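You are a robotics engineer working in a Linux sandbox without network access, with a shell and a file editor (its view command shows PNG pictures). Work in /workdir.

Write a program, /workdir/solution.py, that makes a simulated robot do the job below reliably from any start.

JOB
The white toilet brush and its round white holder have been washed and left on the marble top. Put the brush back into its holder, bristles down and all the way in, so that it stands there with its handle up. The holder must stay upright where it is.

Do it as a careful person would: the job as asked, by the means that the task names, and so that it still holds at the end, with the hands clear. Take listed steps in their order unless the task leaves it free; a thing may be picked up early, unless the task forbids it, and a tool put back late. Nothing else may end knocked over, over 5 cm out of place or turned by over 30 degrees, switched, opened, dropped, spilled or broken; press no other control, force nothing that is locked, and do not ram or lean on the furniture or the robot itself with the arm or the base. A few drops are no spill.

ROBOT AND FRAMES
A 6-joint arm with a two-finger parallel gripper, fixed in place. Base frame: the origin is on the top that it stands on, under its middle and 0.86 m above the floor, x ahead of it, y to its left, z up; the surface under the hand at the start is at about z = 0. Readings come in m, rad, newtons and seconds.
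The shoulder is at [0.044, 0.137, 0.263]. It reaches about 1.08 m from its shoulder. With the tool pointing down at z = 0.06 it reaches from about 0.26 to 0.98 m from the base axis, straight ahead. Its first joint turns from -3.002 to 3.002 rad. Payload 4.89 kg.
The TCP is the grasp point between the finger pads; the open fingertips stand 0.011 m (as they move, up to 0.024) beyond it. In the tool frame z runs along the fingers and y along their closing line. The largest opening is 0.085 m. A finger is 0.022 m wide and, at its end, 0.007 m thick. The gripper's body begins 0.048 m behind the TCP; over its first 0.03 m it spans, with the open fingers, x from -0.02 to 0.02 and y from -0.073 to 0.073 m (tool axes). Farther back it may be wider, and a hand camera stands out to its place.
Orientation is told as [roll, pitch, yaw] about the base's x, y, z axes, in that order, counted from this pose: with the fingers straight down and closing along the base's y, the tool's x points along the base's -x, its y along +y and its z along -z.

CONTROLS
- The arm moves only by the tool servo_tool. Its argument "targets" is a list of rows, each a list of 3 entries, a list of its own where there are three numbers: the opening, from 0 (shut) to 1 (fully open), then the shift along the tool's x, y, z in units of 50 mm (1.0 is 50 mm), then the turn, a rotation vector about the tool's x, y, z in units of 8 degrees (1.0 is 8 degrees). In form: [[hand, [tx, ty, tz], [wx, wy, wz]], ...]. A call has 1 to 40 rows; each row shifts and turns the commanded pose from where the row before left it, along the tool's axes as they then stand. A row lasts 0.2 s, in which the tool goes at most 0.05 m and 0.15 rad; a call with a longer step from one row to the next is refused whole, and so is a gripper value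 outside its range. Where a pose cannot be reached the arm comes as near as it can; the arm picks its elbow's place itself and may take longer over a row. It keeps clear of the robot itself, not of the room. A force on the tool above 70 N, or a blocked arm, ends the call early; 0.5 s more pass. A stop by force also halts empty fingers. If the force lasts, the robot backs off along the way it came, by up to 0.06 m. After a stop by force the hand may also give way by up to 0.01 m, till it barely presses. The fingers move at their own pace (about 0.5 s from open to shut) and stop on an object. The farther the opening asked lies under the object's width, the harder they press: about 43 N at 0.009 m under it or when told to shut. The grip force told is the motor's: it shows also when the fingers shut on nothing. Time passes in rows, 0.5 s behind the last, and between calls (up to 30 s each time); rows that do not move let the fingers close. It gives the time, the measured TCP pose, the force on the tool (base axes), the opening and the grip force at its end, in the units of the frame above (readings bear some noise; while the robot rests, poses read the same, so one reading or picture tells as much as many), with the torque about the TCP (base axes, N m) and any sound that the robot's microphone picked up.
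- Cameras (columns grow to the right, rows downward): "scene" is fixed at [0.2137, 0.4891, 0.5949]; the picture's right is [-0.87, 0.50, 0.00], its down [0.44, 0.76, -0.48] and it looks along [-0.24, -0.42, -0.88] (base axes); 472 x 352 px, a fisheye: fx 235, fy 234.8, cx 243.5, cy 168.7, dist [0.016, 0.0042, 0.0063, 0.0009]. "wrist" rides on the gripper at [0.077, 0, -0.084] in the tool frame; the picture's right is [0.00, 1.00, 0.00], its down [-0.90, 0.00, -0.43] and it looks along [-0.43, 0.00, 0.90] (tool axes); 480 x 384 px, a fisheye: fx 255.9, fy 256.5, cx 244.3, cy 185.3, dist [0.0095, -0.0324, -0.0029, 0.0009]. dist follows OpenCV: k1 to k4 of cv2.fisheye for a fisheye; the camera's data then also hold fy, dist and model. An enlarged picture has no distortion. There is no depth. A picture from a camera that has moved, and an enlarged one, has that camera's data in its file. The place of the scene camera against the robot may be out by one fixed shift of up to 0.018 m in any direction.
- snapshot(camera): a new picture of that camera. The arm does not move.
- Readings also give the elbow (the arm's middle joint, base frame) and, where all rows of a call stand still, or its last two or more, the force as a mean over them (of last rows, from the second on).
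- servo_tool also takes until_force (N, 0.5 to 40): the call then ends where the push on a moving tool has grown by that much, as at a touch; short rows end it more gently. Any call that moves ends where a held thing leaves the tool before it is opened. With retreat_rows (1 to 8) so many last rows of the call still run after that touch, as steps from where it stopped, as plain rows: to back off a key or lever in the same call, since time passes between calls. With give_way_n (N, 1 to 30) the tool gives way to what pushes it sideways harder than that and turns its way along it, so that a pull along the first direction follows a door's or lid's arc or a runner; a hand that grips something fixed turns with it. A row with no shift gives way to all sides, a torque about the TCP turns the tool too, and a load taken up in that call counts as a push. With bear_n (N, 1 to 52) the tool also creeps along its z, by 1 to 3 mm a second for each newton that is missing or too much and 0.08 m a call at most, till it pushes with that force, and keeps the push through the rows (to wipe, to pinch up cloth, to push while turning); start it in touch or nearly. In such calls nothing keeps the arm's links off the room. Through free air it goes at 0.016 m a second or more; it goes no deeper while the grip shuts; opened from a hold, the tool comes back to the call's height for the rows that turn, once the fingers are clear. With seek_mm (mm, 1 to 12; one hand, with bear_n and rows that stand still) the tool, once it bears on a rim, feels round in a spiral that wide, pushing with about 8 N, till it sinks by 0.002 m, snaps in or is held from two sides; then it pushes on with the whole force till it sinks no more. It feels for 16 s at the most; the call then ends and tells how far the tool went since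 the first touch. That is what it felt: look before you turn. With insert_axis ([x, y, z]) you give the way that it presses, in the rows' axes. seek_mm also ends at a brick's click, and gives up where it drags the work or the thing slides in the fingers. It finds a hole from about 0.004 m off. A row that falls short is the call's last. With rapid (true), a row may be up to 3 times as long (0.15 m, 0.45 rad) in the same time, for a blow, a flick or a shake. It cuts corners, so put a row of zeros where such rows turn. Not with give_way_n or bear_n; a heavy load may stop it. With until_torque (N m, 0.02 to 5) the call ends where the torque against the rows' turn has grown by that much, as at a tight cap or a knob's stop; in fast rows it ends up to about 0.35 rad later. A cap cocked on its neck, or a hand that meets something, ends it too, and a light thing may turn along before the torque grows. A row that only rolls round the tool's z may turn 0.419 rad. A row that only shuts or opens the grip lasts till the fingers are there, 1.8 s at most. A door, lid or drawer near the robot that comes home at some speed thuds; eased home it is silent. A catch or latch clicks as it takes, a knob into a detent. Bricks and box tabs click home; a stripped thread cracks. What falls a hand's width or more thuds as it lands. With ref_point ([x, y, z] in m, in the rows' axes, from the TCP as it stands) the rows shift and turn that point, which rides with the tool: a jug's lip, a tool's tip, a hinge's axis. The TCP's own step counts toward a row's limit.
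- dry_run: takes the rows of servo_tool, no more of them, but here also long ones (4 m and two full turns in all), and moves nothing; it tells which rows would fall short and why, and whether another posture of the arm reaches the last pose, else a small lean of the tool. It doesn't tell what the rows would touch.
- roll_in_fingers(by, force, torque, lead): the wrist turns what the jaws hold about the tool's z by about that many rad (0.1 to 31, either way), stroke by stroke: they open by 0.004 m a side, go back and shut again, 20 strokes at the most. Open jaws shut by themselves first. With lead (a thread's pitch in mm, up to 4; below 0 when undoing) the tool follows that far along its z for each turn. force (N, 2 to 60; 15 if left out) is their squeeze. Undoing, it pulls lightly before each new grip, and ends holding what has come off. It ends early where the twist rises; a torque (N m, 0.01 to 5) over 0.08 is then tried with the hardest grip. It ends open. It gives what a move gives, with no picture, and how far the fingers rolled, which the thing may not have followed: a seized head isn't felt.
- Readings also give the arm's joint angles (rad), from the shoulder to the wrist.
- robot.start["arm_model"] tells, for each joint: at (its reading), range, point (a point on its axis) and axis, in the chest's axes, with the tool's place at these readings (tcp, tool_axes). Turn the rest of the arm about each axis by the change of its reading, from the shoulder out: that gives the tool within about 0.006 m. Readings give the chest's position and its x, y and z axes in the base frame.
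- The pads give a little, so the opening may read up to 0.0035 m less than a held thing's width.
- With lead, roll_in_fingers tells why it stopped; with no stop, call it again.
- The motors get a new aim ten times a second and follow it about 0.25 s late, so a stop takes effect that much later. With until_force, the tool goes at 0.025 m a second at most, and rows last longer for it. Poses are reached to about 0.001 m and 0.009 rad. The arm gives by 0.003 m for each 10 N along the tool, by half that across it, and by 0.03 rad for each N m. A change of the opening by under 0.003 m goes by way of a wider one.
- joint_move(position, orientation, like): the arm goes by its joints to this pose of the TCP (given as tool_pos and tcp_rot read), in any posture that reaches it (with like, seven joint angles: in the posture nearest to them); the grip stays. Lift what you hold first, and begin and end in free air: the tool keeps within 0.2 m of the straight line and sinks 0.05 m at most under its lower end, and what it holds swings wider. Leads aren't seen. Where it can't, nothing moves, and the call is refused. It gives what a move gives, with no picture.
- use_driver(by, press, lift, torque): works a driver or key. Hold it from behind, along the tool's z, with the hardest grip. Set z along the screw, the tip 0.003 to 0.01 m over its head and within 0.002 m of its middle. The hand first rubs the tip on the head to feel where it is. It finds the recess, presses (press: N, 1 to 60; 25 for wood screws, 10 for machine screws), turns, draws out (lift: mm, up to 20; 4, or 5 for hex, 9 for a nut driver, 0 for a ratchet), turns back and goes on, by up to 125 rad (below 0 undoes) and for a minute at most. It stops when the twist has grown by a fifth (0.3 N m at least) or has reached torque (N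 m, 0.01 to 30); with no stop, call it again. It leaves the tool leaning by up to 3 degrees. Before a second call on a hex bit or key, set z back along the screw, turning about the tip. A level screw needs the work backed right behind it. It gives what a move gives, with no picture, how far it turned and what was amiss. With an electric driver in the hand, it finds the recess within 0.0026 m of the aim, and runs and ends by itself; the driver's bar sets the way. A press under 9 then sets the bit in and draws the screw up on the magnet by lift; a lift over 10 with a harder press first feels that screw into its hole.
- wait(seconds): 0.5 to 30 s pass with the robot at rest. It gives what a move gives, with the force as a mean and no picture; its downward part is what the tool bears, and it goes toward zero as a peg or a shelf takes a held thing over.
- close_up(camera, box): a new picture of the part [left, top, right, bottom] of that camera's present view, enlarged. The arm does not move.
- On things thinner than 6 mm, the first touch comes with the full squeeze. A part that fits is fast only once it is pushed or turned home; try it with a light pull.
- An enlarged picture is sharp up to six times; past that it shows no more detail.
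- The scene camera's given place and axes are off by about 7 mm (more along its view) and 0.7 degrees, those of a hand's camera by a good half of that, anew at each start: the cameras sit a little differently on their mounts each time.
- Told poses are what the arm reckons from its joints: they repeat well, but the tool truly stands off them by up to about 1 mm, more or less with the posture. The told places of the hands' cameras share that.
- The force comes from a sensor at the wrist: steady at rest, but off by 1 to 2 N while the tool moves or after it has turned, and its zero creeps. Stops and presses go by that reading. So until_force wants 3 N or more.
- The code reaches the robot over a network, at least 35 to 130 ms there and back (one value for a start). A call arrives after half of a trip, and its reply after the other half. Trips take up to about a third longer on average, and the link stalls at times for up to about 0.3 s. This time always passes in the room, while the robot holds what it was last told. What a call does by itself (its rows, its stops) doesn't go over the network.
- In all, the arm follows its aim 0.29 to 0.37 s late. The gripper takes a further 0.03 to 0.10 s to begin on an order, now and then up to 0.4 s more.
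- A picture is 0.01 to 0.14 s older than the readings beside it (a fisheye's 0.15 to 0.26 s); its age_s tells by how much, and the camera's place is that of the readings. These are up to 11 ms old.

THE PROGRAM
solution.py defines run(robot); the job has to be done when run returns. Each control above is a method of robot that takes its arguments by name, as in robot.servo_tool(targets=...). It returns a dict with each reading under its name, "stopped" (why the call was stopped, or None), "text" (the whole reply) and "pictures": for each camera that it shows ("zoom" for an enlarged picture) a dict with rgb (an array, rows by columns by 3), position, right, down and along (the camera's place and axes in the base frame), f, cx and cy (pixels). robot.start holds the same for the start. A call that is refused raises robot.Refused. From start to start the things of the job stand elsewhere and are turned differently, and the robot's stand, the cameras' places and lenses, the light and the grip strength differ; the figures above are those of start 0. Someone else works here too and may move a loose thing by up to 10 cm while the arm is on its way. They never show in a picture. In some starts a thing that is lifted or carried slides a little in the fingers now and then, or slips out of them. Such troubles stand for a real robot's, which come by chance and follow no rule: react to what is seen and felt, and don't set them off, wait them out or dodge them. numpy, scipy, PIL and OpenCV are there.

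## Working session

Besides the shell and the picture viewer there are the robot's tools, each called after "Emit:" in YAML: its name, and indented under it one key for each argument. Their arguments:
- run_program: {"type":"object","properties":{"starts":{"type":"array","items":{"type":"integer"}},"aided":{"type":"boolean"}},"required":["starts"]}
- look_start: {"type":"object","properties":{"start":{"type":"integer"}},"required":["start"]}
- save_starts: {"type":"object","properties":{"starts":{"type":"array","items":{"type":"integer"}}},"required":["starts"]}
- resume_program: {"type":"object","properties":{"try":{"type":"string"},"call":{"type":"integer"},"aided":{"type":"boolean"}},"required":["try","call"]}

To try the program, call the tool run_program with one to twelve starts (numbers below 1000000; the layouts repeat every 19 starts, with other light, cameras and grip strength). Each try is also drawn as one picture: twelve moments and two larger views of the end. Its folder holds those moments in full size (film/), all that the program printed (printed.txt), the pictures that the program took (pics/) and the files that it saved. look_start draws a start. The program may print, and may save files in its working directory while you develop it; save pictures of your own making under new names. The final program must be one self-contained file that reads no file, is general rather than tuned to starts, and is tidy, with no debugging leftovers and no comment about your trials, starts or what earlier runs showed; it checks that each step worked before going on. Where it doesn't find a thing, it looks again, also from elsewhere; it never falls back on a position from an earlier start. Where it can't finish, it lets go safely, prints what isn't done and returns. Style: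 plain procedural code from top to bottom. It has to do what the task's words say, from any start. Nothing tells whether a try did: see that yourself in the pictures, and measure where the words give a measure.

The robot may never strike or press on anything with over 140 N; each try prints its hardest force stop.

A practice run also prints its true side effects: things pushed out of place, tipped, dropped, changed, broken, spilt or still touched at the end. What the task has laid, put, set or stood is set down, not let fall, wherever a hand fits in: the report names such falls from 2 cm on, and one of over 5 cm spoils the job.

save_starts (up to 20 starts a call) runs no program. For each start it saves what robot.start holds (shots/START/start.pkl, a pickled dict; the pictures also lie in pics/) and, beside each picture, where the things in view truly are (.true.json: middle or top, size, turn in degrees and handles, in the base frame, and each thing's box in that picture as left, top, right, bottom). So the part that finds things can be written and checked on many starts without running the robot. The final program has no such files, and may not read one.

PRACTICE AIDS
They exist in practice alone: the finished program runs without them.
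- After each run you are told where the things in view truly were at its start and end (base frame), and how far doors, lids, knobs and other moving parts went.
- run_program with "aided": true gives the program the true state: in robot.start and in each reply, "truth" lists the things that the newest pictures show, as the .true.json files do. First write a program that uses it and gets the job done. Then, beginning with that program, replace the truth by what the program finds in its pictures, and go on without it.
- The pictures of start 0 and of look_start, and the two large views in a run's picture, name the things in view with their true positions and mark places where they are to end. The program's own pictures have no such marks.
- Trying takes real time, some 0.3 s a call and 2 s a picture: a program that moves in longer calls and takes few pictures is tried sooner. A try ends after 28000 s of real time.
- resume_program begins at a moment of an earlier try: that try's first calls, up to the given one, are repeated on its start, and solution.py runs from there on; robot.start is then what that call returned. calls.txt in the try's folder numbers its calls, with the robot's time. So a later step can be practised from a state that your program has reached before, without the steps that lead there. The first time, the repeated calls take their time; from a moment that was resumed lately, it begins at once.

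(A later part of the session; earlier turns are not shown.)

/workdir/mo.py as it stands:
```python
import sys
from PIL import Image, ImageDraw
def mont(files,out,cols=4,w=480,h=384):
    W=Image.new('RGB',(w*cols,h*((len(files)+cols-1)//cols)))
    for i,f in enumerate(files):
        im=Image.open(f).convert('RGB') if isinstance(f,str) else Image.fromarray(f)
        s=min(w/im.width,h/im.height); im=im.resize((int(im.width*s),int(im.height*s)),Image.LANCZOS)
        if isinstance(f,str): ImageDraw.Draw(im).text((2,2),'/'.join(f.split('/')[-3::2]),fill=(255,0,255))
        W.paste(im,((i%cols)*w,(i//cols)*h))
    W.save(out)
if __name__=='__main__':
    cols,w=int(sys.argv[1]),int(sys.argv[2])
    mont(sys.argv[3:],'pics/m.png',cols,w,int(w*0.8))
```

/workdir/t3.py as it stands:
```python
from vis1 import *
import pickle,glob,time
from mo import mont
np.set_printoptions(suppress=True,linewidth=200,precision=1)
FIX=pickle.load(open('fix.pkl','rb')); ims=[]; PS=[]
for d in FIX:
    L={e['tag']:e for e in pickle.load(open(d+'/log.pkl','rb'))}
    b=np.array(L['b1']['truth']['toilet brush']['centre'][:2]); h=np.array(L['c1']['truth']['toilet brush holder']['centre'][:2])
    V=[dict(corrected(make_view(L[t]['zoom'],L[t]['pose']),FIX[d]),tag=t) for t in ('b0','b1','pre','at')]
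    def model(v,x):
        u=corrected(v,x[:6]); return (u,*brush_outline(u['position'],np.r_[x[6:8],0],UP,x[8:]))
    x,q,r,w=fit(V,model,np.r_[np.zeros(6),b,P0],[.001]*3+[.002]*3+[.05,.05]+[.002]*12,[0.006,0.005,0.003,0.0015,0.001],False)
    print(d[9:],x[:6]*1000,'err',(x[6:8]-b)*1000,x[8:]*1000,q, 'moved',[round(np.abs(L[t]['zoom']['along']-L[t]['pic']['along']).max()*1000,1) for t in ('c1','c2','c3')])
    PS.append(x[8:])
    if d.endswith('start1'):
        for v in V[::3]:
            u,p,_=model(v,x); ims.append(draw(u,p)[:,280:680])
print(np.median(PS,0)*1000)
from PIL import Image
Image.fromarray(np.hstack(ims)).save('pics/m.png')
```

View /workdir/pics/m.png

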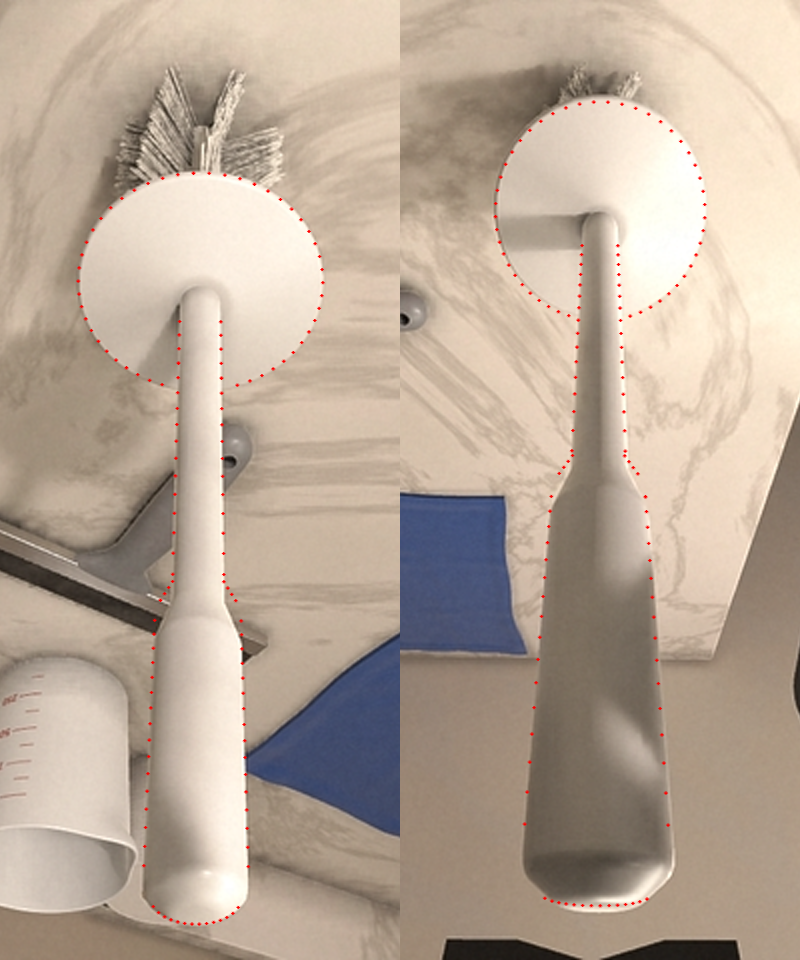

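```bash
cd /workdir; sed -i 's/^P0 = .*/P0 = np.array([0.0448, 0.1283, 0.0015, 0.0075, 0.0075, 0.286, 0.298, 0.012, 0.012, 0.0075, 0.3795, 0.001])/' vis1.py; sed -i "s/, 'moved'.*/)/" t3.py; python t3.py | cut -c1-170
```

```text
start1 [-0.5 -0.  -0.   0.4  1.6 -0.4] err [0.4 0.2] [ 44.8 127.1   1.8   7.6   7.5 286.5 299.5  12.   12.2   7.7 378.8   0.6] [0.9 0.8 0.8 0.6]
start11 [ 1.5 -0.2 -0.2 -0.3 -1.3 -2.8] err [0.4 0.6] [ 44.4 127.3   1.8   7.5   7.5 286.4 299.1  12.   12.    6.4 379.   -0. ] [0.9 0.8 0.6 0.7]
start12 [ 0.3  0.1  0.1 -0.3  1.7 -0.7] err [-2.6 -0. ] [ 44.7 127.2   1.4   7.4   7.3 286.4 298.4  11.9  11.9   5.9 379.6  -0. ] [0.8 0.3 0.7 0.5]
start13 [ 1.9  0.  -0.1 -0.5 -3.9 -2.9] err [-0.2 -0.2] [ 44.8 126.8   1.7   7.5   7.4 285.7 299.2  11.9  11.8   7.5 379.8   1.3] [0.8 0.6 0.6 0.7]
start14 [-0.2  0.7  0.7 -0.6 -2.5  0.1] err [ 1.  -0.5] [ 44.6 126.9   1.7   7.6   7.5 286.4 299.3  11.9  12.1   5.8 379.1   0.4] [0.8 0.9 0.7 0.8]
start15 [ 1.1  0.3 -0.2 -0.4 -1.3  1.2] err [-0.9  0.6] [ 44.5 126.2   1.4   7.3   7.5 286.  299.   11.9  11.8   7.6 379.4   1. ] [0.9 0.7 0.7 0.7]
start16 [-1.1  0.1  0.   0.1  3.   1. ] err [-0.2  1.8] [ 44.9 127.8   1.7   7.7   7.2 286.5 299.   12.   12.1   8.2 378.2   0.4] [0.8 0.6 0.7 0.5]
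start17 [-1.9  0.5  1.2 -1.   2.6  2.9] err [0.7 3.8] [ 44.6 127.3   1.2   7.6   7.3 286.7 299.4  11.5  11.9   6.2 379.9   0.9] [0.8 0.3 0.7 0.5]
start18 [-0.8 -0.2  0.3  0.2  3.8  0.5] err [0.3 2.1] [ 44.5 127.8   1.5   7.6   7.6 286.6 299.2  11.9  11.8   7.7 380.    1.7] [0.8 0.5 0.8 0.8]
start28 [ 0.9  0.6  0.6 -0.  -3.1 -3.5] err [0.9 1.3] [ 44.8 127.3   1.2   7.5   7.5 286.3 299.2  11.9  12.1   6.6 378.8   0.2] [0.8 0.9 0.8 0.8]
start6 [ 0.7  0.   0.5  0.2  0.  -0.2] err [-0.   1.1] [ 44.3 127.6   1.8   7.4   7.5 286.5 299.6  12.   11.9   6.1 379.3   0.4] [0.9 0.9 0.8 0.7]
[ 44.6 127.3   1.7   7.5   7.5 286.4 299.2  11.9  11.9   6.6 379.3   0.4]
```

```bash
cd /workdir && ls && cat motion.py && cat vis0.py
```

```text
collect1.py
collect2.py
fix.pkl
geo.py
mo.py
mont.py
motion.py
pics
runs
shots
show.py
solution.py
start0
t1.py
t2.py
t3.py
tail_grip.py
vis0.py
vis1.py
import numpy as np, pickle
from scipy.spatial.transform import Rotation as Rot
DOWN = np.diag([-1.0, 1.0, -1.0])
S = {}
def pose():
    r = S['r']
    return np.array(r['tool_pos'], float), Rot.from_euler('xyz', r['tcp_rot']).as_matrix() @ DOWN
def aim(yaw, lean):
    return Rot.from_euler('yz', [-lean, yaw]).as_matrix() @ DOWN
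def rows_to(p, R, hand, step=0.04, turn=0.13):
    p0, R0 = pose()
    w = Rot.from_matrix(R0.T @ R).as_rotvec()
    n = int(max(1, np.ceil(np.linalg.norm(p - p0) / step), np.ceil(np.linalg.norm(w) / turn)))
    rows = []
    for i in range(n):
        Ri = R0 @ Rot.from_rotvec(w * i / n).as_matrix()
        rows.append([hand, (Ri.T @ (p - p0) / n / 0.05).tolist(), (w / n / np.radians(8)).tolist()])
    return rows
def move(robot, p, R=None, hand=1.0, step=0.04, turn=0.13, **kw):
    p = np.array(p, float)
    if R is None: R = pose()[1]
    rows = rows_to(p, R, hand, step, turn)
    for i in range(0, len(rows), 40):
        S['r'] = r = robot.servo_tool(targets=rows[i:i + 40], **kw)
        if r['stopped']: break
    q, Q = pose()
    if r['stopped'] or np.linalg.norm(q-p)>0.003: print('move', p.round(3), 'err', (q - p).round(4), str(r['stopped'])[:70], r['clock'], r['ft_force'], r['grip_width'])
    return r
def truth(r, name):
    t = r['truth']
    for o in (t['things'] if isinstance(t, dict) else t):
        if o['name'] == name and 'centre' in o: return o
import cv2
import numpy as np
from scipy import ndimage
UP = np.array([0.0, 0.0, 1.0])

def make_view(pic, tool):
    v = dict(pic)
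    v['axes'] = np.array([pic['right'], pic['down'], pic['along']], float).T
    v['tool'] = tool
    v['grey'] = pic['rgb'].astype(np.float32).mean(2)
    return v

def project(v, pts):
    c = (pts - v['position']) @ v['axes']
    x, y, z = c[..., 0], c[..., 1], c[..., 2]
    if v.get('model') == 'fisheye':
        r = np.hypot(x, y) + 1e-9
        t = np.arctan2(r, z)
        k = v['dist']
        s = t * (1 + t**2 * (k[0] + t**2 * (k[1] + t**2 * (k[2] + t**2 * k[3])))) / r
        ok = t < 0.98
    else:
        s = 1 / np.maximum(z, 1e-3)
        ok = z > 0.01
    uv = np.stack([v['cx'] + v['f'] * s * x, v['cy'] + v.get('fy', v['f']) * s * y], -1)
    h, w = v['grey'].shape
    return uv, ok & (uv[..., 0] > 2) & (uv[..., 0] < w - 3) & (uv[..., 1] > 2) & (uv[..., 1] < h - 3)

def behind_hand(v, pts):
    p, R = v['tool']
    eye = (v['position'] - p) @ R
    ray = (pts - p) @ R - eye
    hidden = np.zeros(pts.shape[:-1], bool)
    for x in (0.014, -0.014):
        k = (x - eye[0]) / np.minimum(ray[..., 0], -1e-6)
        y, z = np.abs(eye[1] + k * ray[..., 1]), eye[2] + k * ray[..., 2]
        hidden |= (k < 1) & ((z < -0.04) | ((z < 0.018) & (y > 0.038)))
    return hidden

def sample(img, uv):
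    return ndimage.map_coordinates(img, [uv[..., 1], uv[..., 0]], order=1, mode='nearest')

def find_edge(views):
    turn = np.radians(np.arange(0, 360, 2.0))[:, None, None, None]
    gap = np.arange(0.0, 0.45, 0.01)[None, :, None, None]
    run = np.arange(-1.0, 1.0, 0.025)[None, None, :, None]
    inward = np.cos(turn) * [1, 0, 0] + np.sin(turn) * [0, 1, 0]
    pts = -gap * inward + run * np.cross(UP, inward)
    votes = 0
    for v in views:
        sides = []
        for d in (0.015, -0.015, -0.06):
            q = pts + d * inward
            uv, ok = project(v, q)
            sides.append(np.where(ok & ~behind_hand(v, q), sample(v['grey'], uv), np.nan))
        votes = np.maximum(votes, sides[0] > 1.6 * np.fmax(sides[1], sides[2]) + 20)
    total = ndimage.uniform_filter(votes.sum(2).astype(float), 3, mode=('wrap', 'nearest'))
    i, j = np.unravel_index(total.argmax(), total.shape)
    return np.degrees(turn.flat[i]), gap.flat[j], votes[i, j].sum() * 0.025, (votes[i, j] * run.ravel()).sum()
```

```bash
cd /workdir && cat vis1.py && cat t2.py && cat t3.py
```

```text
from vis0 import *
from scipy.optimize import least_squares
from scipy.spatial.transform import Rotation as Rot
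def unit(a): return a / (np.linalg.norm(a, axis=-1, keepdims=True) + 1e-12)
def flat(a): return np.stack([np.cos(a), np.sin(a), np.zeros_like(a)], -1)
def corrected(v, fix):
    return dict(v, position=v['position'] + v['axes'] @ fix[:3], axes=v['axes'] @ Rot.from_rotvec(fix[3:]).as_matrix())
def rim_outline(eye, xy, R=0.0450, z=0.134, rho=0.0011):
    out = flat(np.arange(60) * np.pi / 30)
    ring = np.r_[xy, z] + R * out
    m = unit(np.cross(np.cross(UP, out), eye - ring))
    return np.vstack([ring + rho * m, ring - rho * m]), np.vstack([m, -m])
def trace(v, pts, nrm, reach, signed):
    uv, ok = project(v, pts)
    d = (project(v, pts + 0.001 * nrm)[0] - uv) / 0.001
    t = np.arange(-reach, reach + 1e-6, 0.0001)
    at = uv[:, None] + t[None, :, None] * d[:, None]
    if 'soft' not in v: v['soft'] = cv2.GaussianBlur(v['grey'], (0, 0), 0.8)
    e = unit(d)[:, None]
    g = sample(v['soft'], at - e) - sample(v['soft'], at + e)
    if not signed: g = np.abs(g)
    k = g.argmax(1)
    best = g.max(1)
    good = ok & (k > 0) & (k < len(t) - 1) & (best > 3)
    return at[np.arange(len(k)), k], d / (d ** 2).sum(1, keepdims=True), good * np.minimum(best / 10, 1)
def fit(views, model, x, sigma, reaches, signed=True):
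    x0 = x = np.array(x, float)
    for reach in reaches:
        found = [trace(*model(v, x), reach, signed) for v in views]
        def miss(x):
            out = []
            for v, (e, n, w) in zip(views, found):
                u, pts, _ = model(v, x)
                out.append(((project(u, pts)[0] - e) * n).sum(1))
            return np.concatenate(out)
        w = np.concatenate([f[2] for f in found])
        s = max(reach / 4, 0.0003)
        for _ in range(5):
            r = miss(x)
            J = np.array([(miss(x + 1e-5 * d) - r) / 1e-5 for d in np.eye(len(x))]).T
            k = w / (1 + (r / s) ** 2) ** 2 / 0.0007 ** 2
            x = x - np.linalg.solve(J.T * k @ J + np.diag(1 / np.square(sigma)), J.T * k @ r + (x - x0) / np.square(sigma))
    r = miss(x)
    return x, (w * (np.abs(r) < 0.0006)).reshape(len(views), -1).mean(1), r, w
P0 = np.array([0.0448, 0.1283, 0.0015, 0.0075, 0.0075, 0.286, 0.298, 0.012, 0.012, 0.0075, 0.3795, 0.001])
def brush_outline(eye, foot, axis, P=P0):
    dR, dz, drho, s0, s1, zs, zg, g0, g1, tR, tz, trho = P
    high = (eye - foot) @ axis
    near = eye - foot - high * axis
    far = np.linalg.norm(near); near = near / far
    side = np.cross(axis, near)
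    pts, nrm = [], []
    for z0, r0, z1, r1, n in ((0.145, s0, zs, s1, 16), (zs, s1, zg, g0, 4), (zg, g0, 0.372, g1, 16)):
        k = (np.arange(n) + 0.5) / n
        z, r = z0 + k * (z1 - z0), r0 + k * (r1 - r0)
        slope = (r1 - r0) / (z1 - z0)
        c = np.clip((r + slope * (high - z)) / far, -0.95, 0.95)[:, None]
        for s in (1, -1):
            out = c * near + s * np.sqrt(1 - c * c) * side
            pts.append(foot + z[:, None] * axis + r[:, None] * out)
            nrm.append(unit(out - slope * axis))
    for R, z, rho, a in ((dR, dz, drho, np.linspace(-2.8, 2.8, 48)), (tR, tz, trho, np.pi + np.linspace(-1.3, 1.3, 14))):
        out = np.cos(a)[:, None] * near + np.sin(a)[:, None] * side
        ring = foot + z * axis + R * out
        m = unit(np.cross(np.cross(axis, out), eye - ring))
        m *= np.sign((m * out).sum(1, keepdims=True))
        pts.append(ring + rho * m); nrm.append(m)
    return np.vstack(pts), np.vstack(nrm)
def draw(v, pts, col=(255, 0, 0), im=None, k=2):
    if im is None: im = cv2.resize(v['rgb'], None, fx=k, fy=k, interpolation=cv2.INTER_CUBIC)
    for q in project(v, pts)[0]: cv2.circle(im, tuple(((q + 0.5) * k * 16 - 8).astype(int).tolist()), 16, col, -1, cv2.LINE_AA, 4)
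    return im
from vis1 import *
import pickle,glob,time
np.set_printoptions(suppress=True,linewidth=200,precision=2)
FIX={}
for d in sorted(glob.glob('runs/008_*')):
    L={e['tag']:e for e in pickle.load(open(d+'/log.pkl','rb'))}
    if 'c2' not in L: continue
    h=np.array(L['c1']['truth']['toilet brush holder']['centre'][:2])
    V=[make_view(L[t]['zoom'],L[t]['pose']) for t in ('c1','c3','c2')]
    single=[fit([v],lambda v,x:(v,*rim_outline(v['position'],x[:2],z=x[2])),np.r_[h,0.1335],[.05,.05,.03],[0.01,0.005,0.003,0.0015,0.001]) for v in V]
    print(d[9:],V[0]['grey'].shape,[((s[0]-np.r_[h,.1335])*1000).round(1).tolist() for s in single],np.array([s[1][0] for s in single]))
    def model(v,x):
        u=corrected(v,x[:6]); return (u,*rim_outline(u['position'],x[6:8],*x[8:]))
    x,q,r,w=fit(V,model,np.r_[np.zeros(6),h,0.045,0.134,0.0011],[.004]*3+[.007]*3+[.05,.05,.003,.001,.001],[0.01,0.005,0.003,0.0015,0.001])
    print('    fix',x[:6]*1000,'err',(x[6:8]-h)*1000,x[8:]*1000,q)
    FIX[d]=x[:6]
pickle.dump(FIX,open('fix.pkl','wb'))
from vis1 import *
import pickle,glob,time
from mo import mont
np.set_printoptions(suppress=True,linewidth=200,precision=1)
FIX=pickle.load(open('fix.pkl','rb')); ims=[]; PS=[]
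for d in FIX:
    L={e['tag']:e for e in pickle.load(open(d+'/log.pkl','rb'))}
    b=np.array(L['b1']['truth']['toilet brush']['centre'][:2]); h=np.array(L['c1']['truth']['toilet brush holder']['centre'][:2])
    V=[dict(corrected(make_view(L[t]['zoom'],L[t]['pose']),FIX[d]),tag=t) for t in ('b0','b1','pre','at')]
    def model(v,x):
        u=corrected(v,x[:6]); return (u,*brush_outline(u['position'],np.r_[x[6:8],0],UP,x[8:]))
    x,q,r,w=fit(V,model,np.r_[np.zeros(6),b,P0],[.001]*3+[.002]*3+[.05,.05]+[.002]*12,[0.006,0.005,0.003,0.0015,0.001],False)
    print(d[9:],x[:6]*1000,'err',(x[6:8]-b)*1000,x[8:]*1000,q)
    PS.append(x[8:])
    if d.endswith('start1'):
        for v in V[::3]:
            u,p,_=model(v,x); ims.append(draw(u,p)[:,280:680])
print(np.median(PS,0)*1000)
from PIL import Image
Image.fromarray(np.hstack(ims)).save('pics/m.png')
```

```bash
cd /workdir && cat collect2.py && cat solution.py && cat show.py mo.py && ls runs && nproc
```

```text
import numpy as np, pickle
from scipy.spatial.transform import Rotation as Rot
DOWN = np.diag([-1.0, 1.0, -1.0])
S = {}
def pose():
    r = S['r']
    return np.array(r['tool_pos'], float), Rot.from_euler('xyz', r['tcp_rot']).as_matrix() @ DOWN
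def aim(yaw, lean):
    return Rot.from_euler('yz', [-lean, yaw]).as_matrix() @ DOWN
def rows_to(p, R, hand, step=0.04, turn=0.13):
    p0, R0 = pose()
    w = Rot.from_matrix(R0.T @ R).as_rotvec()
    n = int(max(1, np.ceil(np.linalg.norm(p - p0) / step), np.ceil(np.linalg.norm(w) / turn)))
    rows = []
    for i in range(n):
        Ri = R0 @ Rot.from_rotvec(w * i / n).as_matrix()
        rows.append([hand, (Ri.T @ (p - p0) / n / 0.05).tolist(), (w / n / np.radians(8)).tolist()])
    return rows
def move(robot, p, R=None, hand=1.0, step=0.04, turn=0.13, **kw):
    p = np.array(p, float)
    if R is None: R = pose()[1]
    rows = rows_to(p, R, hand, step, turn)
    for i in range(0, len(rows), 40):
        S['r'] = r = robot.servo_tool(targets=rows[i:i + 40], **kw)
        if r['stopped']: break
    q, Q = pose()
    if r['stopped'] or np.linalg.norm(q-p)>0.003: print('move', p.round(3), 'err', (q - p).round(4), str(r['stopped'])[:70], r['clock'], r['ft_force'], r['grip_width'])
    return r
def truth(r, name):
    t = r['truth']
    for o in (t['things'] if isinstance(t, dict) else t):
        if o['name'] == name and 'centre' in o: return o
import cv2
import numpy as np
from scipy import ndimage
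UP = np.array([0.0, 0.0, 1.0])

def make_view(pic, tool):
    v = dict(pic)
    v['axes'] = np.array([pic['right'], pic['down'], pic['along']], float).T
    v['tool'] = tool
    v['grey'] = pic['rgb'].astype(np.float32).mean(2)
    return v

def project(v, pts):
    c = (pts - v['position']) @ v['axes']
    x, y, z = c[..., 0], c[..., 1], c[..., 2]
    if v.get('model') == 'fisheye':
        r = np.hypot(x, y) + 1e-9
        t = np.arctan2(r, z)
        k = v['dist']
        s = t * (1 + t**2 * (k[0] + t**2 * (k[1] + t**2 * (k[2] + t**2 * k[3])))) / r
        ok = t < 0.98
    else:
        s = 1 / np.maximum(z, 1e-3)
        ok = z > 0.01
    uv = np.stack([v['cx'] + v['f'] * s * x, v['cy'] + v.get('fy', v['f']) * s * y], -1)
    h, w = v['grey'].shape
    return uv, ok & (uv[..., 0] > 2) & (uv[..., 0] < w - 3) & (uv[..., 1] > 2) & (uv[..., 1] < h - 3)

def behind_hand(v, pts):
    p, R = v['tool']
    eye = (v['position'] - p) @ R
    ray = (pts - p) @ R - eye
    hidden = np.zeros(pts.shape[:-1], bool)
    for x in (0.014, -0.014):
        k = (x - eye[0]) / np.minimum(ray[..., 0], -1e-6)
        y, z = np.abs(eye[1] + k * ray[..., 1]), eye[2] + k * ray[..., 2]
        hidden |= (k < 1) & ((z < -0.04) | ((z < 0.018) & (y > 0.038)))
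    return hidden

def sample(img, uv):
    return ndimage.map_coordinates(img, [uv[..., 1], uv[..., 0]], order=1, mode='nearest')

def find_edge(views):
    turn = np.radians(np.arange(0, 360, 2.0))[:, None, None, None]
    gap = np.arange(0.0, 0.45, 0.01)[None, :, None, None]
    run = np.arange(-1.0, 1.0, 0.025)[None, None, :, None]
    inward = np.cos(turn) * [1, 0, 0] + np.sin(turn) * [0, 1, 0]
    pts = -gap * inward + run * np.cross(UP, inward)
    votes = 0
    for v in views:
        sides = []
        for d in (0.015, -0.015, -0.06):
            q = pts + d * inward
            uv, ok = project(v, q)
            sides.append(np.where(ok & ~behind_hand(v, q), sample(v['grey'], uv), np.nan))
        votes = np.maximum(votes, sides[0] > 1.6 * np.fmax(sides[1], sides[2]) + 20)
    total = ndimage.uniform_filter(votes.sum(2).astype(float), 3, mode=('wrap', 'nearest'))
    i, j = np.unravel_index(total.argmax(), total.shape)
    return np.degrees(turn.flat[i]), gap.flat[j], votes[i, j].sum() * 0.025, (votes[i, j] * run.ravel()).sum()
LOG = []
T = {}
B, H = 'toilet brush', 'toilet brush holder'
def note(r, tag):
    for n in (B, H):
        o = truth(r, n)
        if o:
            if n in T and np.linalg.norm(np.array(o['centre']) - T[n]['centre']) > 0.008 and (n != B or S['r']['grip_width'] > 0.05): print('MOVED', n, tag, S['r']['clock'], T[n]['centre'], o['centre'])
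            T[n] = o
def snap(robot, tag, zoom=None):
    r = robot.snapshot(camera='wrist'); note(r, tag)
    e = dict(tag=tag, pic=r['pictures']['wrist'], truth=dict(T), pose=pose(), grip=S['r']['grip_width'])
    if zoom:
        c = np.array(T[zoom]['centre'])
        ring = np.array([[np.cos(a), np.sin(a), 0] for a in np.arange(12) * 0.5236])
        pts = c + 0.067 * UP + 0.07 * ring if zoom == H else np.vstack([c - 0.19 * UP + 0.05 * ring, c - 0.06 * UP + 0.06 * ring, c + 0.195 * UP + 0.02 * ring])
        uv, ok = project(make_view(e['pic'], pose()), pts)
        box = np.r_[np.maximum(uv.min(0), 0), np.minimum(uv.max(0), [480, 384])].astype(int).tolist()
        try: e['zoom'] = robot.close_up(camera='wrist', box=box)['pictures']['zoom']
        except robot.Refused as x: print('refused', box, x)
    LOG.append(e)
    pickle.dump(LOG, open('log.pkl', 'wb'))
    if tag in ('lift', 'down'): print(tag, (np.array(T[B]['centre']) - pose()[0]).round(3), T[B]['tilt'], S['r']['grip_width'])
def spot(n):
    c = np.array(T[n]['centre']) * [1, 1, 0]
    az = np.arctan2(c[1], c[0] - 0.06)
    return c, az, flat(az)
def flat(a): return np.array([np.cos(a), np.sin(a), 0])
def run(robot):
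    S['r'] = robot.start
    Z = UP
    for n in (B, H): T[n] = truth(robot.start, n)
    p, R = pose()
    move(robot, [p[0], p[1], 0.46]); snap(robot, 'rise')
    move(robot, [p[0] - 0.11, p[1], 0.48], aim(0, -0.45)); snap(robot, 'back')
    ang, gap, ln, sg = find_edge([make_view(e['pic'], e['pose']) for e in LOG]); print('edge', ang, gap, ln)
    n = flat(np.radians(ang)); a = np.cross(Z, n) * np.sign(sg)
    p = (0.17 - gap) * n + 0.53 * a + 0.5 * Z
    az = np.arctan2(a[1], a[0])
    move(robot, p, aim(az - 1.0, -0.15)); snap(robot, 'survey')
    h, az, u = spot(H); move(robot, h + 0.1 * u + 0.45 * Z, aim(az, 0)); snap(robot, 'c1', H)
    h, az, u = spot(H); move(robot, h + 0.15 * u + 0.45 * Z, aim(az - 2.9, 0.25)); snap(robot, 'c3', H)
    h, az, u = spot(H); move(robot, h + 0.12 * u - 0.06 * flat(az - 1.57) + 0.52 * Z, aim(az - 1.57, 0.4)); snap(robot, 'c2', H)
    for k in range(3):
        b, az, u = spot(B); move(robot, b - 0.12 * flat(az - 1.0) + 0.44 * Z, aim(az - 1.0, 0.4)); snap(robot, 'b0', B)
        b, az, u = spot(B); move(robot, b - 0.12 * u + 0.44 * Z, aim(az, 0.4)); snap(robot, 'b1', B)
        if T[B]['tilt'] > 20: return
        b, az, u = spot(B); R = aim(az, 0.4); g = b + 0.345 * Z
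        move(robot, g - 0.08 * R[:, 2], R); snap(robot, 'pre', B)
        b, az, u = spot(B); g = b + 0.345 * Z
        move(robot, g - 0.08 * R[:, 2], R)
        move(robot, g, R); snap(robot, 'at', B)
        S['r'] = robot.servo_tool(targets=[[0, [0, 0, 0], [0, 0, 0]]]); snap(robot, 'grip')
        r = move(robot, g + 0.175 * Z, R, hand=0, step=0.012); snap(robot, 'lift', B)
        if r['grip_width'] > 0.01: break
    h, az, u = spot(H); R = aim(az - 2.0, 0.4)
    r = move(robot, h + 0.52 * Z + 0.12 * u, R, hand=0, step=0.03); snap(robot, 'near', H)
    h, az, u = spot(H)
    r = move(robot, h + 0.51 * Z, R, hand=0, step=0.03); snap(robot, 'hover', B)
    if r['grip_width'] < 0.01: return
    h, az, u = spot(H)
    r = move(robot, h + 0.50 * Z, R, hand=0)
    r = move(robot, h + 0.39 * Z, R, hand=0, until_force=4); snap(robot, 'half', B)
    r = move(robot, h + 0.335 * Z, R, hand=0, until_force=4); snap(robot, 'down', B)
    if pose()[0][2] > 0.4: return
    S['r'] = robot.servo_tool(targets=[[1, [0, 0, 0], [0, 0, 0]]])
    move(robot, pose()[0] - 0.08 * R[:, 2], R, hand=1); snap(robot, 'off', B)
    move(robot, h - 0.12 * flat(az - 2.9) + 0.44 * Z, aim(az - 2.9, 0.4)); snap(robot, 'end', B)
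import numpy as np, pickle
from scipy.spatial.transform import Rotation as Rot
DOWN = np.diag([-1.0, 1.0, -1.0])
S = {}
def pose():
    r = S['r']
    return np.array(r['tool_pos'], float), Rot.from_euler('xyz', r['tcp_rot']).as_matrix() @ DOWN
def aim(yaw, lean):
    return Rot.from_euler('yz', [-lean, yaw]).as_matrix() @ DOWN
def rows_to(p, R, hand, step=0.04, turn=0.13):
    p0, R0 = pose()
    w = Rot.from_matrix(R0.T @ R).as_rotvec()
    n = int(max(1, np.ceil(np.linalg.norm(p - p0) / step), np.ceil(np.linalg.norm(w) / turn)))
    rows = []
    for i in range(n):
        Ri = R0 @ Rot.from_rotvec(w * i / n).as_matrix()
        rows.append([hand, (Ri.T @ (p - p0) / n / 0.05).tolist(), (w / n / np.radians(8)).tolist()])
    return rows
def move(robot, p, R=None, hand=1.0, step=0.04, turn=0.13, **kw):
    p = np.array(p, float)
    if R is None: R = pose()[1]
    rows = rows_to(p, R, hand, step, turn)
    for i in range(0, len(rows), 40):
        S['r'] = r = robot.servo_tool(targets=rows[i:i + 40], **kw)
        if r['stopped']: break
    q, Q = pose()

    return r
def truth(r, name):
    t = r['truth']
    for o in (t['things'] if isinstance(t, dict) else t):
        if o['name'] == name and 'centre' in o: return o
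def run(robot):
    S['r'] = robot.start
    B, H = 'toilet brush', 'toilet brush holder'
    Z = np.array([0, 0, 1.0])
    out = open('out.txt', 'w')
    def tr():
        r = robot.snapshot(camera='wrist')
        return np.array(truth(r, B)['centre']), truth(r, B)['tilt'], np.array(truth(r, H)['centre'])
    b = np.array(truth(robot.start, B)['centre']); h = np.array(truth(robot.start, H)['centre'])
    p, R = pose()
    move(robot, [p[0], p[1], 0.45])
    az = np.arctan2(b[1], b[0] - 0.06)
    R = aim(az, 0.1)
    g = b + 0.152 * Z
    move(robot, g - 0.1 * R[:, 2], R); move(robot, g, R); move(robot, g, R, hand=0)
    r = move(robot, g + 0.165 * Z, R, hand=0, step=0.015)
    R = aim(az - 1.57, 0.1)
    t = h * [1, 1, 0]
    move(robot, t + 0.51 * Z, R, hand=0); move(robot, t + 0.51 * Z, R, hand=0)
    rng = np.random.default_rng(1)
    for tilt_, back, fwd in ((0.035, 0.002, 0.002), (0.05, 0.002, 0.002)):
      for off in (0.001, 0.001, 0.002, 0.002, 0.002, 0.002, 0.003, 0.003):
        a = rng.uniform(0, 6.28)
        t = h * [1, 1, 0] + off * np.array([np.cos(a), np.sin(a), 0])
        y = R[:, 1]
        def at(d, z, til):
            Q = Rot.from_rotvec(np.cross(Z, y) * til).as_matrix()
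            return t + d * y + (z - 0.22) * Z + Q @ (0.22 * Z), Q @ R
        move(robot, pose()[0] * [1, 1, 0] + 0.37 * Z, R, hand=0)
        move(robot, *at(-back, 0.363, tilt_), hand=0, turn=0.02)
        r = move(robot, *at(-back, 0.34, tilt_), hand=0, until_force=3, step=0.002)
        z0 = pose()[0][2]
        r = move(robot, *at(fwd, z0, tilt_), hand=0, bear_n=3, step=0.0004)
        z1 = pose()[0][2]
        r = move(robot, *at(fwd, z1, 0), hand=0, bear_n=3, turn=0.005)
        b, tilt, h1 = tr()
        print(tilt_, off, round((t - h) @ y / off, 1), z0, z1, pose()[0][2], r['ft_force'], r['clock'], 'brush', (b - h1 * [1, 1, 0]).round(3), tilt, 'holder', (h1 - h).round(3), file=out); out.flush()
        h = h1
    move(robot, pose()[0], R, hand=1)
    move(robot, pose()[0] - 0.08 * R[:, 2], R, hand=1)
import sys,pickle,glob
from mo import mont
cols,w=int(sys.argv[1]),int(sys.argv[2]); tags=sys.argv[3].split(',')
ims=[]
for d in sys.argv[4:]:
    for e in pickle.load(open(d+'/log.pkl','rb')):
        if e['tag'] in tags or tags==['all']: ims.append(e['pic']['rgb'])
        if e['tag']+'z' in tags and 'zoom' in e: ims.append(e['zoom']['rgb'])
mont(ims,'pics/m.png',cols,w,int(w*0.8))
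import sys
from PIL import Image, ImageDraw
def mont(files,out,cols=4,w=480,h=384):
    W=Image.new('RGB',(w*cols,h*((len(files)+cols-1)//cols)))
    for i,f in enumerate(files):
        im=Image.open(f).convert('RGB') if isinstance(f,str) else Image.fromarray(f)
        s=min(w/im.width,h/im.height); im=im.resize((int(im.width*s),int(im.height*s)),Image.LANCZOS)
        if isinstance(f,str): ImageDraw.Draw(im).text((2,2),'/'.join(f.split('/')[-3::2]),fill=(255,0,255))
        W.paste(im,((i%cols)*w,(i//cols)*h))
    W.save(out)
if __name__=='__main__':
    cols,w=int(sys.argv[1]),int(sys.argv[2])
    mont(sys.argv[3:],'pics/m.png',cols,w,int(w*0.8))
002_start1
003_start3
004_start3
005_start0
005_start1
005_start10
005_start2
005_start4
005_start5
005_start6
005_start7
005_start8
005_start9
006_start6
007_start10
008_start1
008_start11
008_start12
008_start13
008_start14
008_start15
008_start16
008_start17
008_start18
008_start21
008_start28
008_start6
009_start10
009_start13
010_start1
010_start17
010_start7
011_start12
011_start15
011_start7
012_start10
013_start10
2
```

```bash
cd /workdir && python show.py 4 480 survey runs/008_start*
```

```text
(no output)
```

View /workdir/pics/m.png

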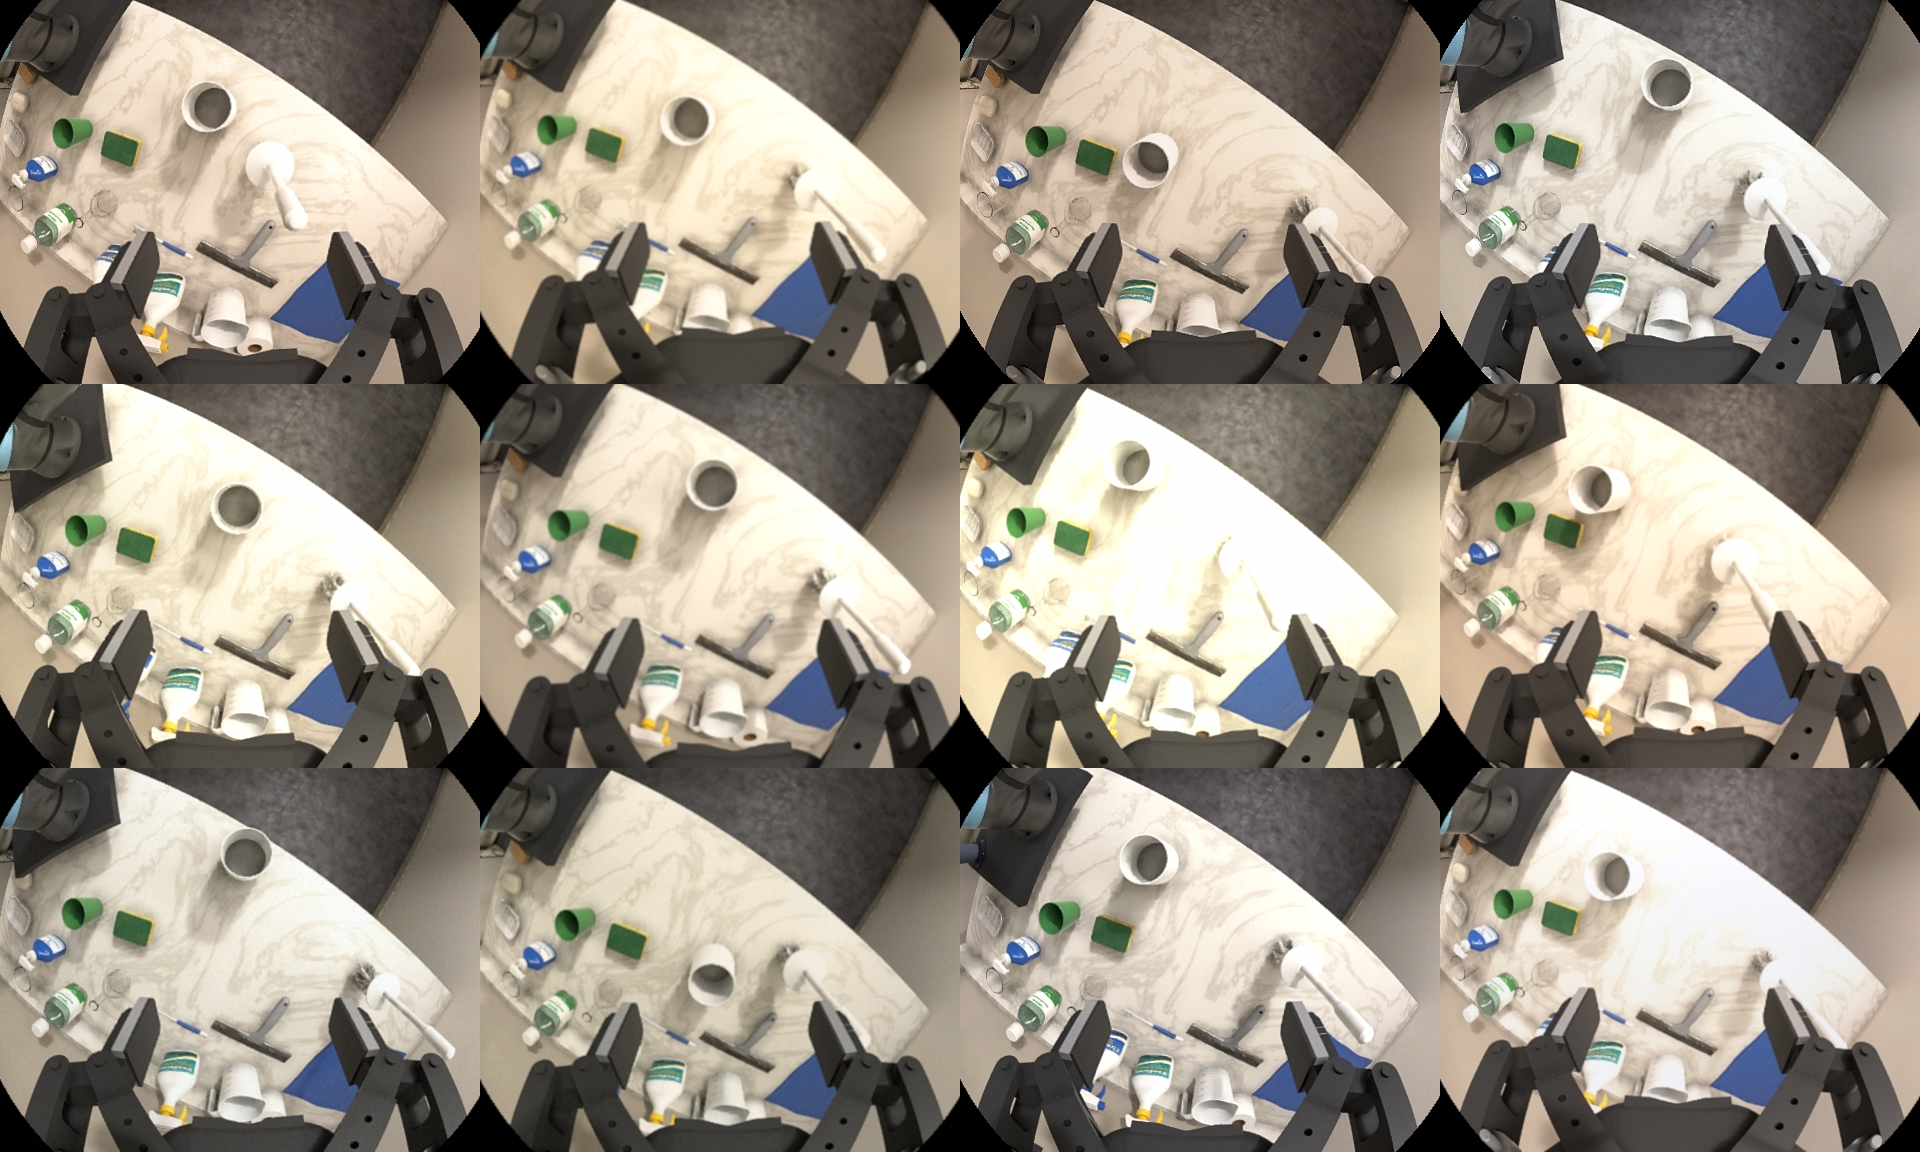

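```bash
cd /workdir && ls runs/011_start12 runs/011_start12/pics | head -30; python - <<'E'
import pickle
s=pickle.load(open('shots/0/start.pkl','rb'))
print(s.keys()); print(s['arm_model']); print({k:v for k,v in s['pictures']['wrist'].items() if k!='rgb'})
L=pickle.load(open('runs/008_start13/log.pkl','rb'))
for e in L:
    if 'zoom' in e: print(e['tag'],e['zoom']['rgb'].shape,e['zoom']['f'],e['zoom']['cx'],e['zoom']['cy'])
E
python show.py 5 380 liftz,nearz,hoverz,downz,endz runs/008_start13 runs/008_start16 runs/008_start18
```

```text
runs/011_start12:
calls.txt
film
film.png
pics
printed.txt
solution.py

runs/011_start12/pics:
000_scene.json
000_scene.png
000_wrist.json
000_wrist.png
010_wrist.json
010_wrist.png
012_wrist.json
012_wrist.png
015_wrist.json
015_wrist.png
017_wrist.json
017_wrist.png
020_wrist.json
020_wrist.png
025_wrist.json
025_wrist.png
dict_keys(['stopped', 'text', 'clock', 'tool_pos', 'tcp_rot', 'ft_force', 'moment', 'grip_width', 'grip_force', 'joint angles', 'elbow', 'chest position', 'chest axes', 'pictures', 'arm_model'])
{'at': [0.11554, 0.0178, 0.0, 1.81828, 1.83678, 1.57062, 0.11449], 'range': [[-2.96706, 2.96706], [-1.65806, 1.95477], [0.0, 0.0], [0.03491, 2.86234], [-1.15192, 4.76475], [-2.96706, 2.96706], [-3.05433, 3.05433]], 'point': [[0.06, 0.0, 0.0], [0.0441, 0.1371, 0.0], [0.0441, 0.1371, 0.0], [0.0667, 0.0078, 0.425], [0.4424, 0.0514, 0.3222], [0.4278, 0.1776, 0.3222], [0.5272, 0.1891, 0.2223]], 'axis': [[0.0, 0.0, 1.0], [-0.1153, 0.9933, 0.0], [0.0, 0.0, 0.0], [-0.1153, 0.9933, 0.0], [0.1153, -0.9933, 0.0], [-0.9933, -0.1153, -0.0007], [0.0007, 0.0003, -1.0]], 'slides': [False, False, False, False, False, False, False], 'tcp': [0.5273, 0.1892, 0.0802], 'tool_axes': [[-1.0, -0.001, -0.0007], [-0.001, 1.0, 0.0003], [0.0007, 0.0003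, -1.0]]}
{'position': array([0.4497, 0.1887, 0.4269]), 'right': array([-8.e-04,  1.e+00,  5.e-04]), 'down': array([9.019e-01, 6.000e-04, 4.319e-01]), 'along': array([ 4.319e-01,  8.000e-04, -9.019e-01]), 'f': 255.9, 'cx': 244.3, 'cy': 185.3, 'fy': 256.5, 'dist': array([ 0.0095, -0.0324, -0.0029,  0.0009]), 'model': 'fisheye', 'age_s': 0.169}
c1 (480, 480, 3) 1013.4 238.7 820.5
c3 (480, 480, 3) 1514.2 366.3 460.1
c2 (480, 480, 3) 1215.0 614.8 906.0
b0 (480, 480, 3) 535.5 238.1 297.5
b1 (480, 480, 3) 534.3 246.3 299.8
pre (480, 480, 3) 462.0 242.7 361.5
at (480, 480, 3) 287.4 241.7 250.3
lift (480, 480, 3) 287.0 242.4 252.3
near (480, 480, 3) 1148.4 570.4 912.5
hover (480, 480, 3) 286.3 239.5 251.3
half (480, 480, 3) 285.1 239.5 250.3
down (480, 480, 3) 287.4 239.5 252.3
off (480, 480, 3) 460.1 239.3 365.8
end (480, 480, 3) 517.5 240.5 287.4
```

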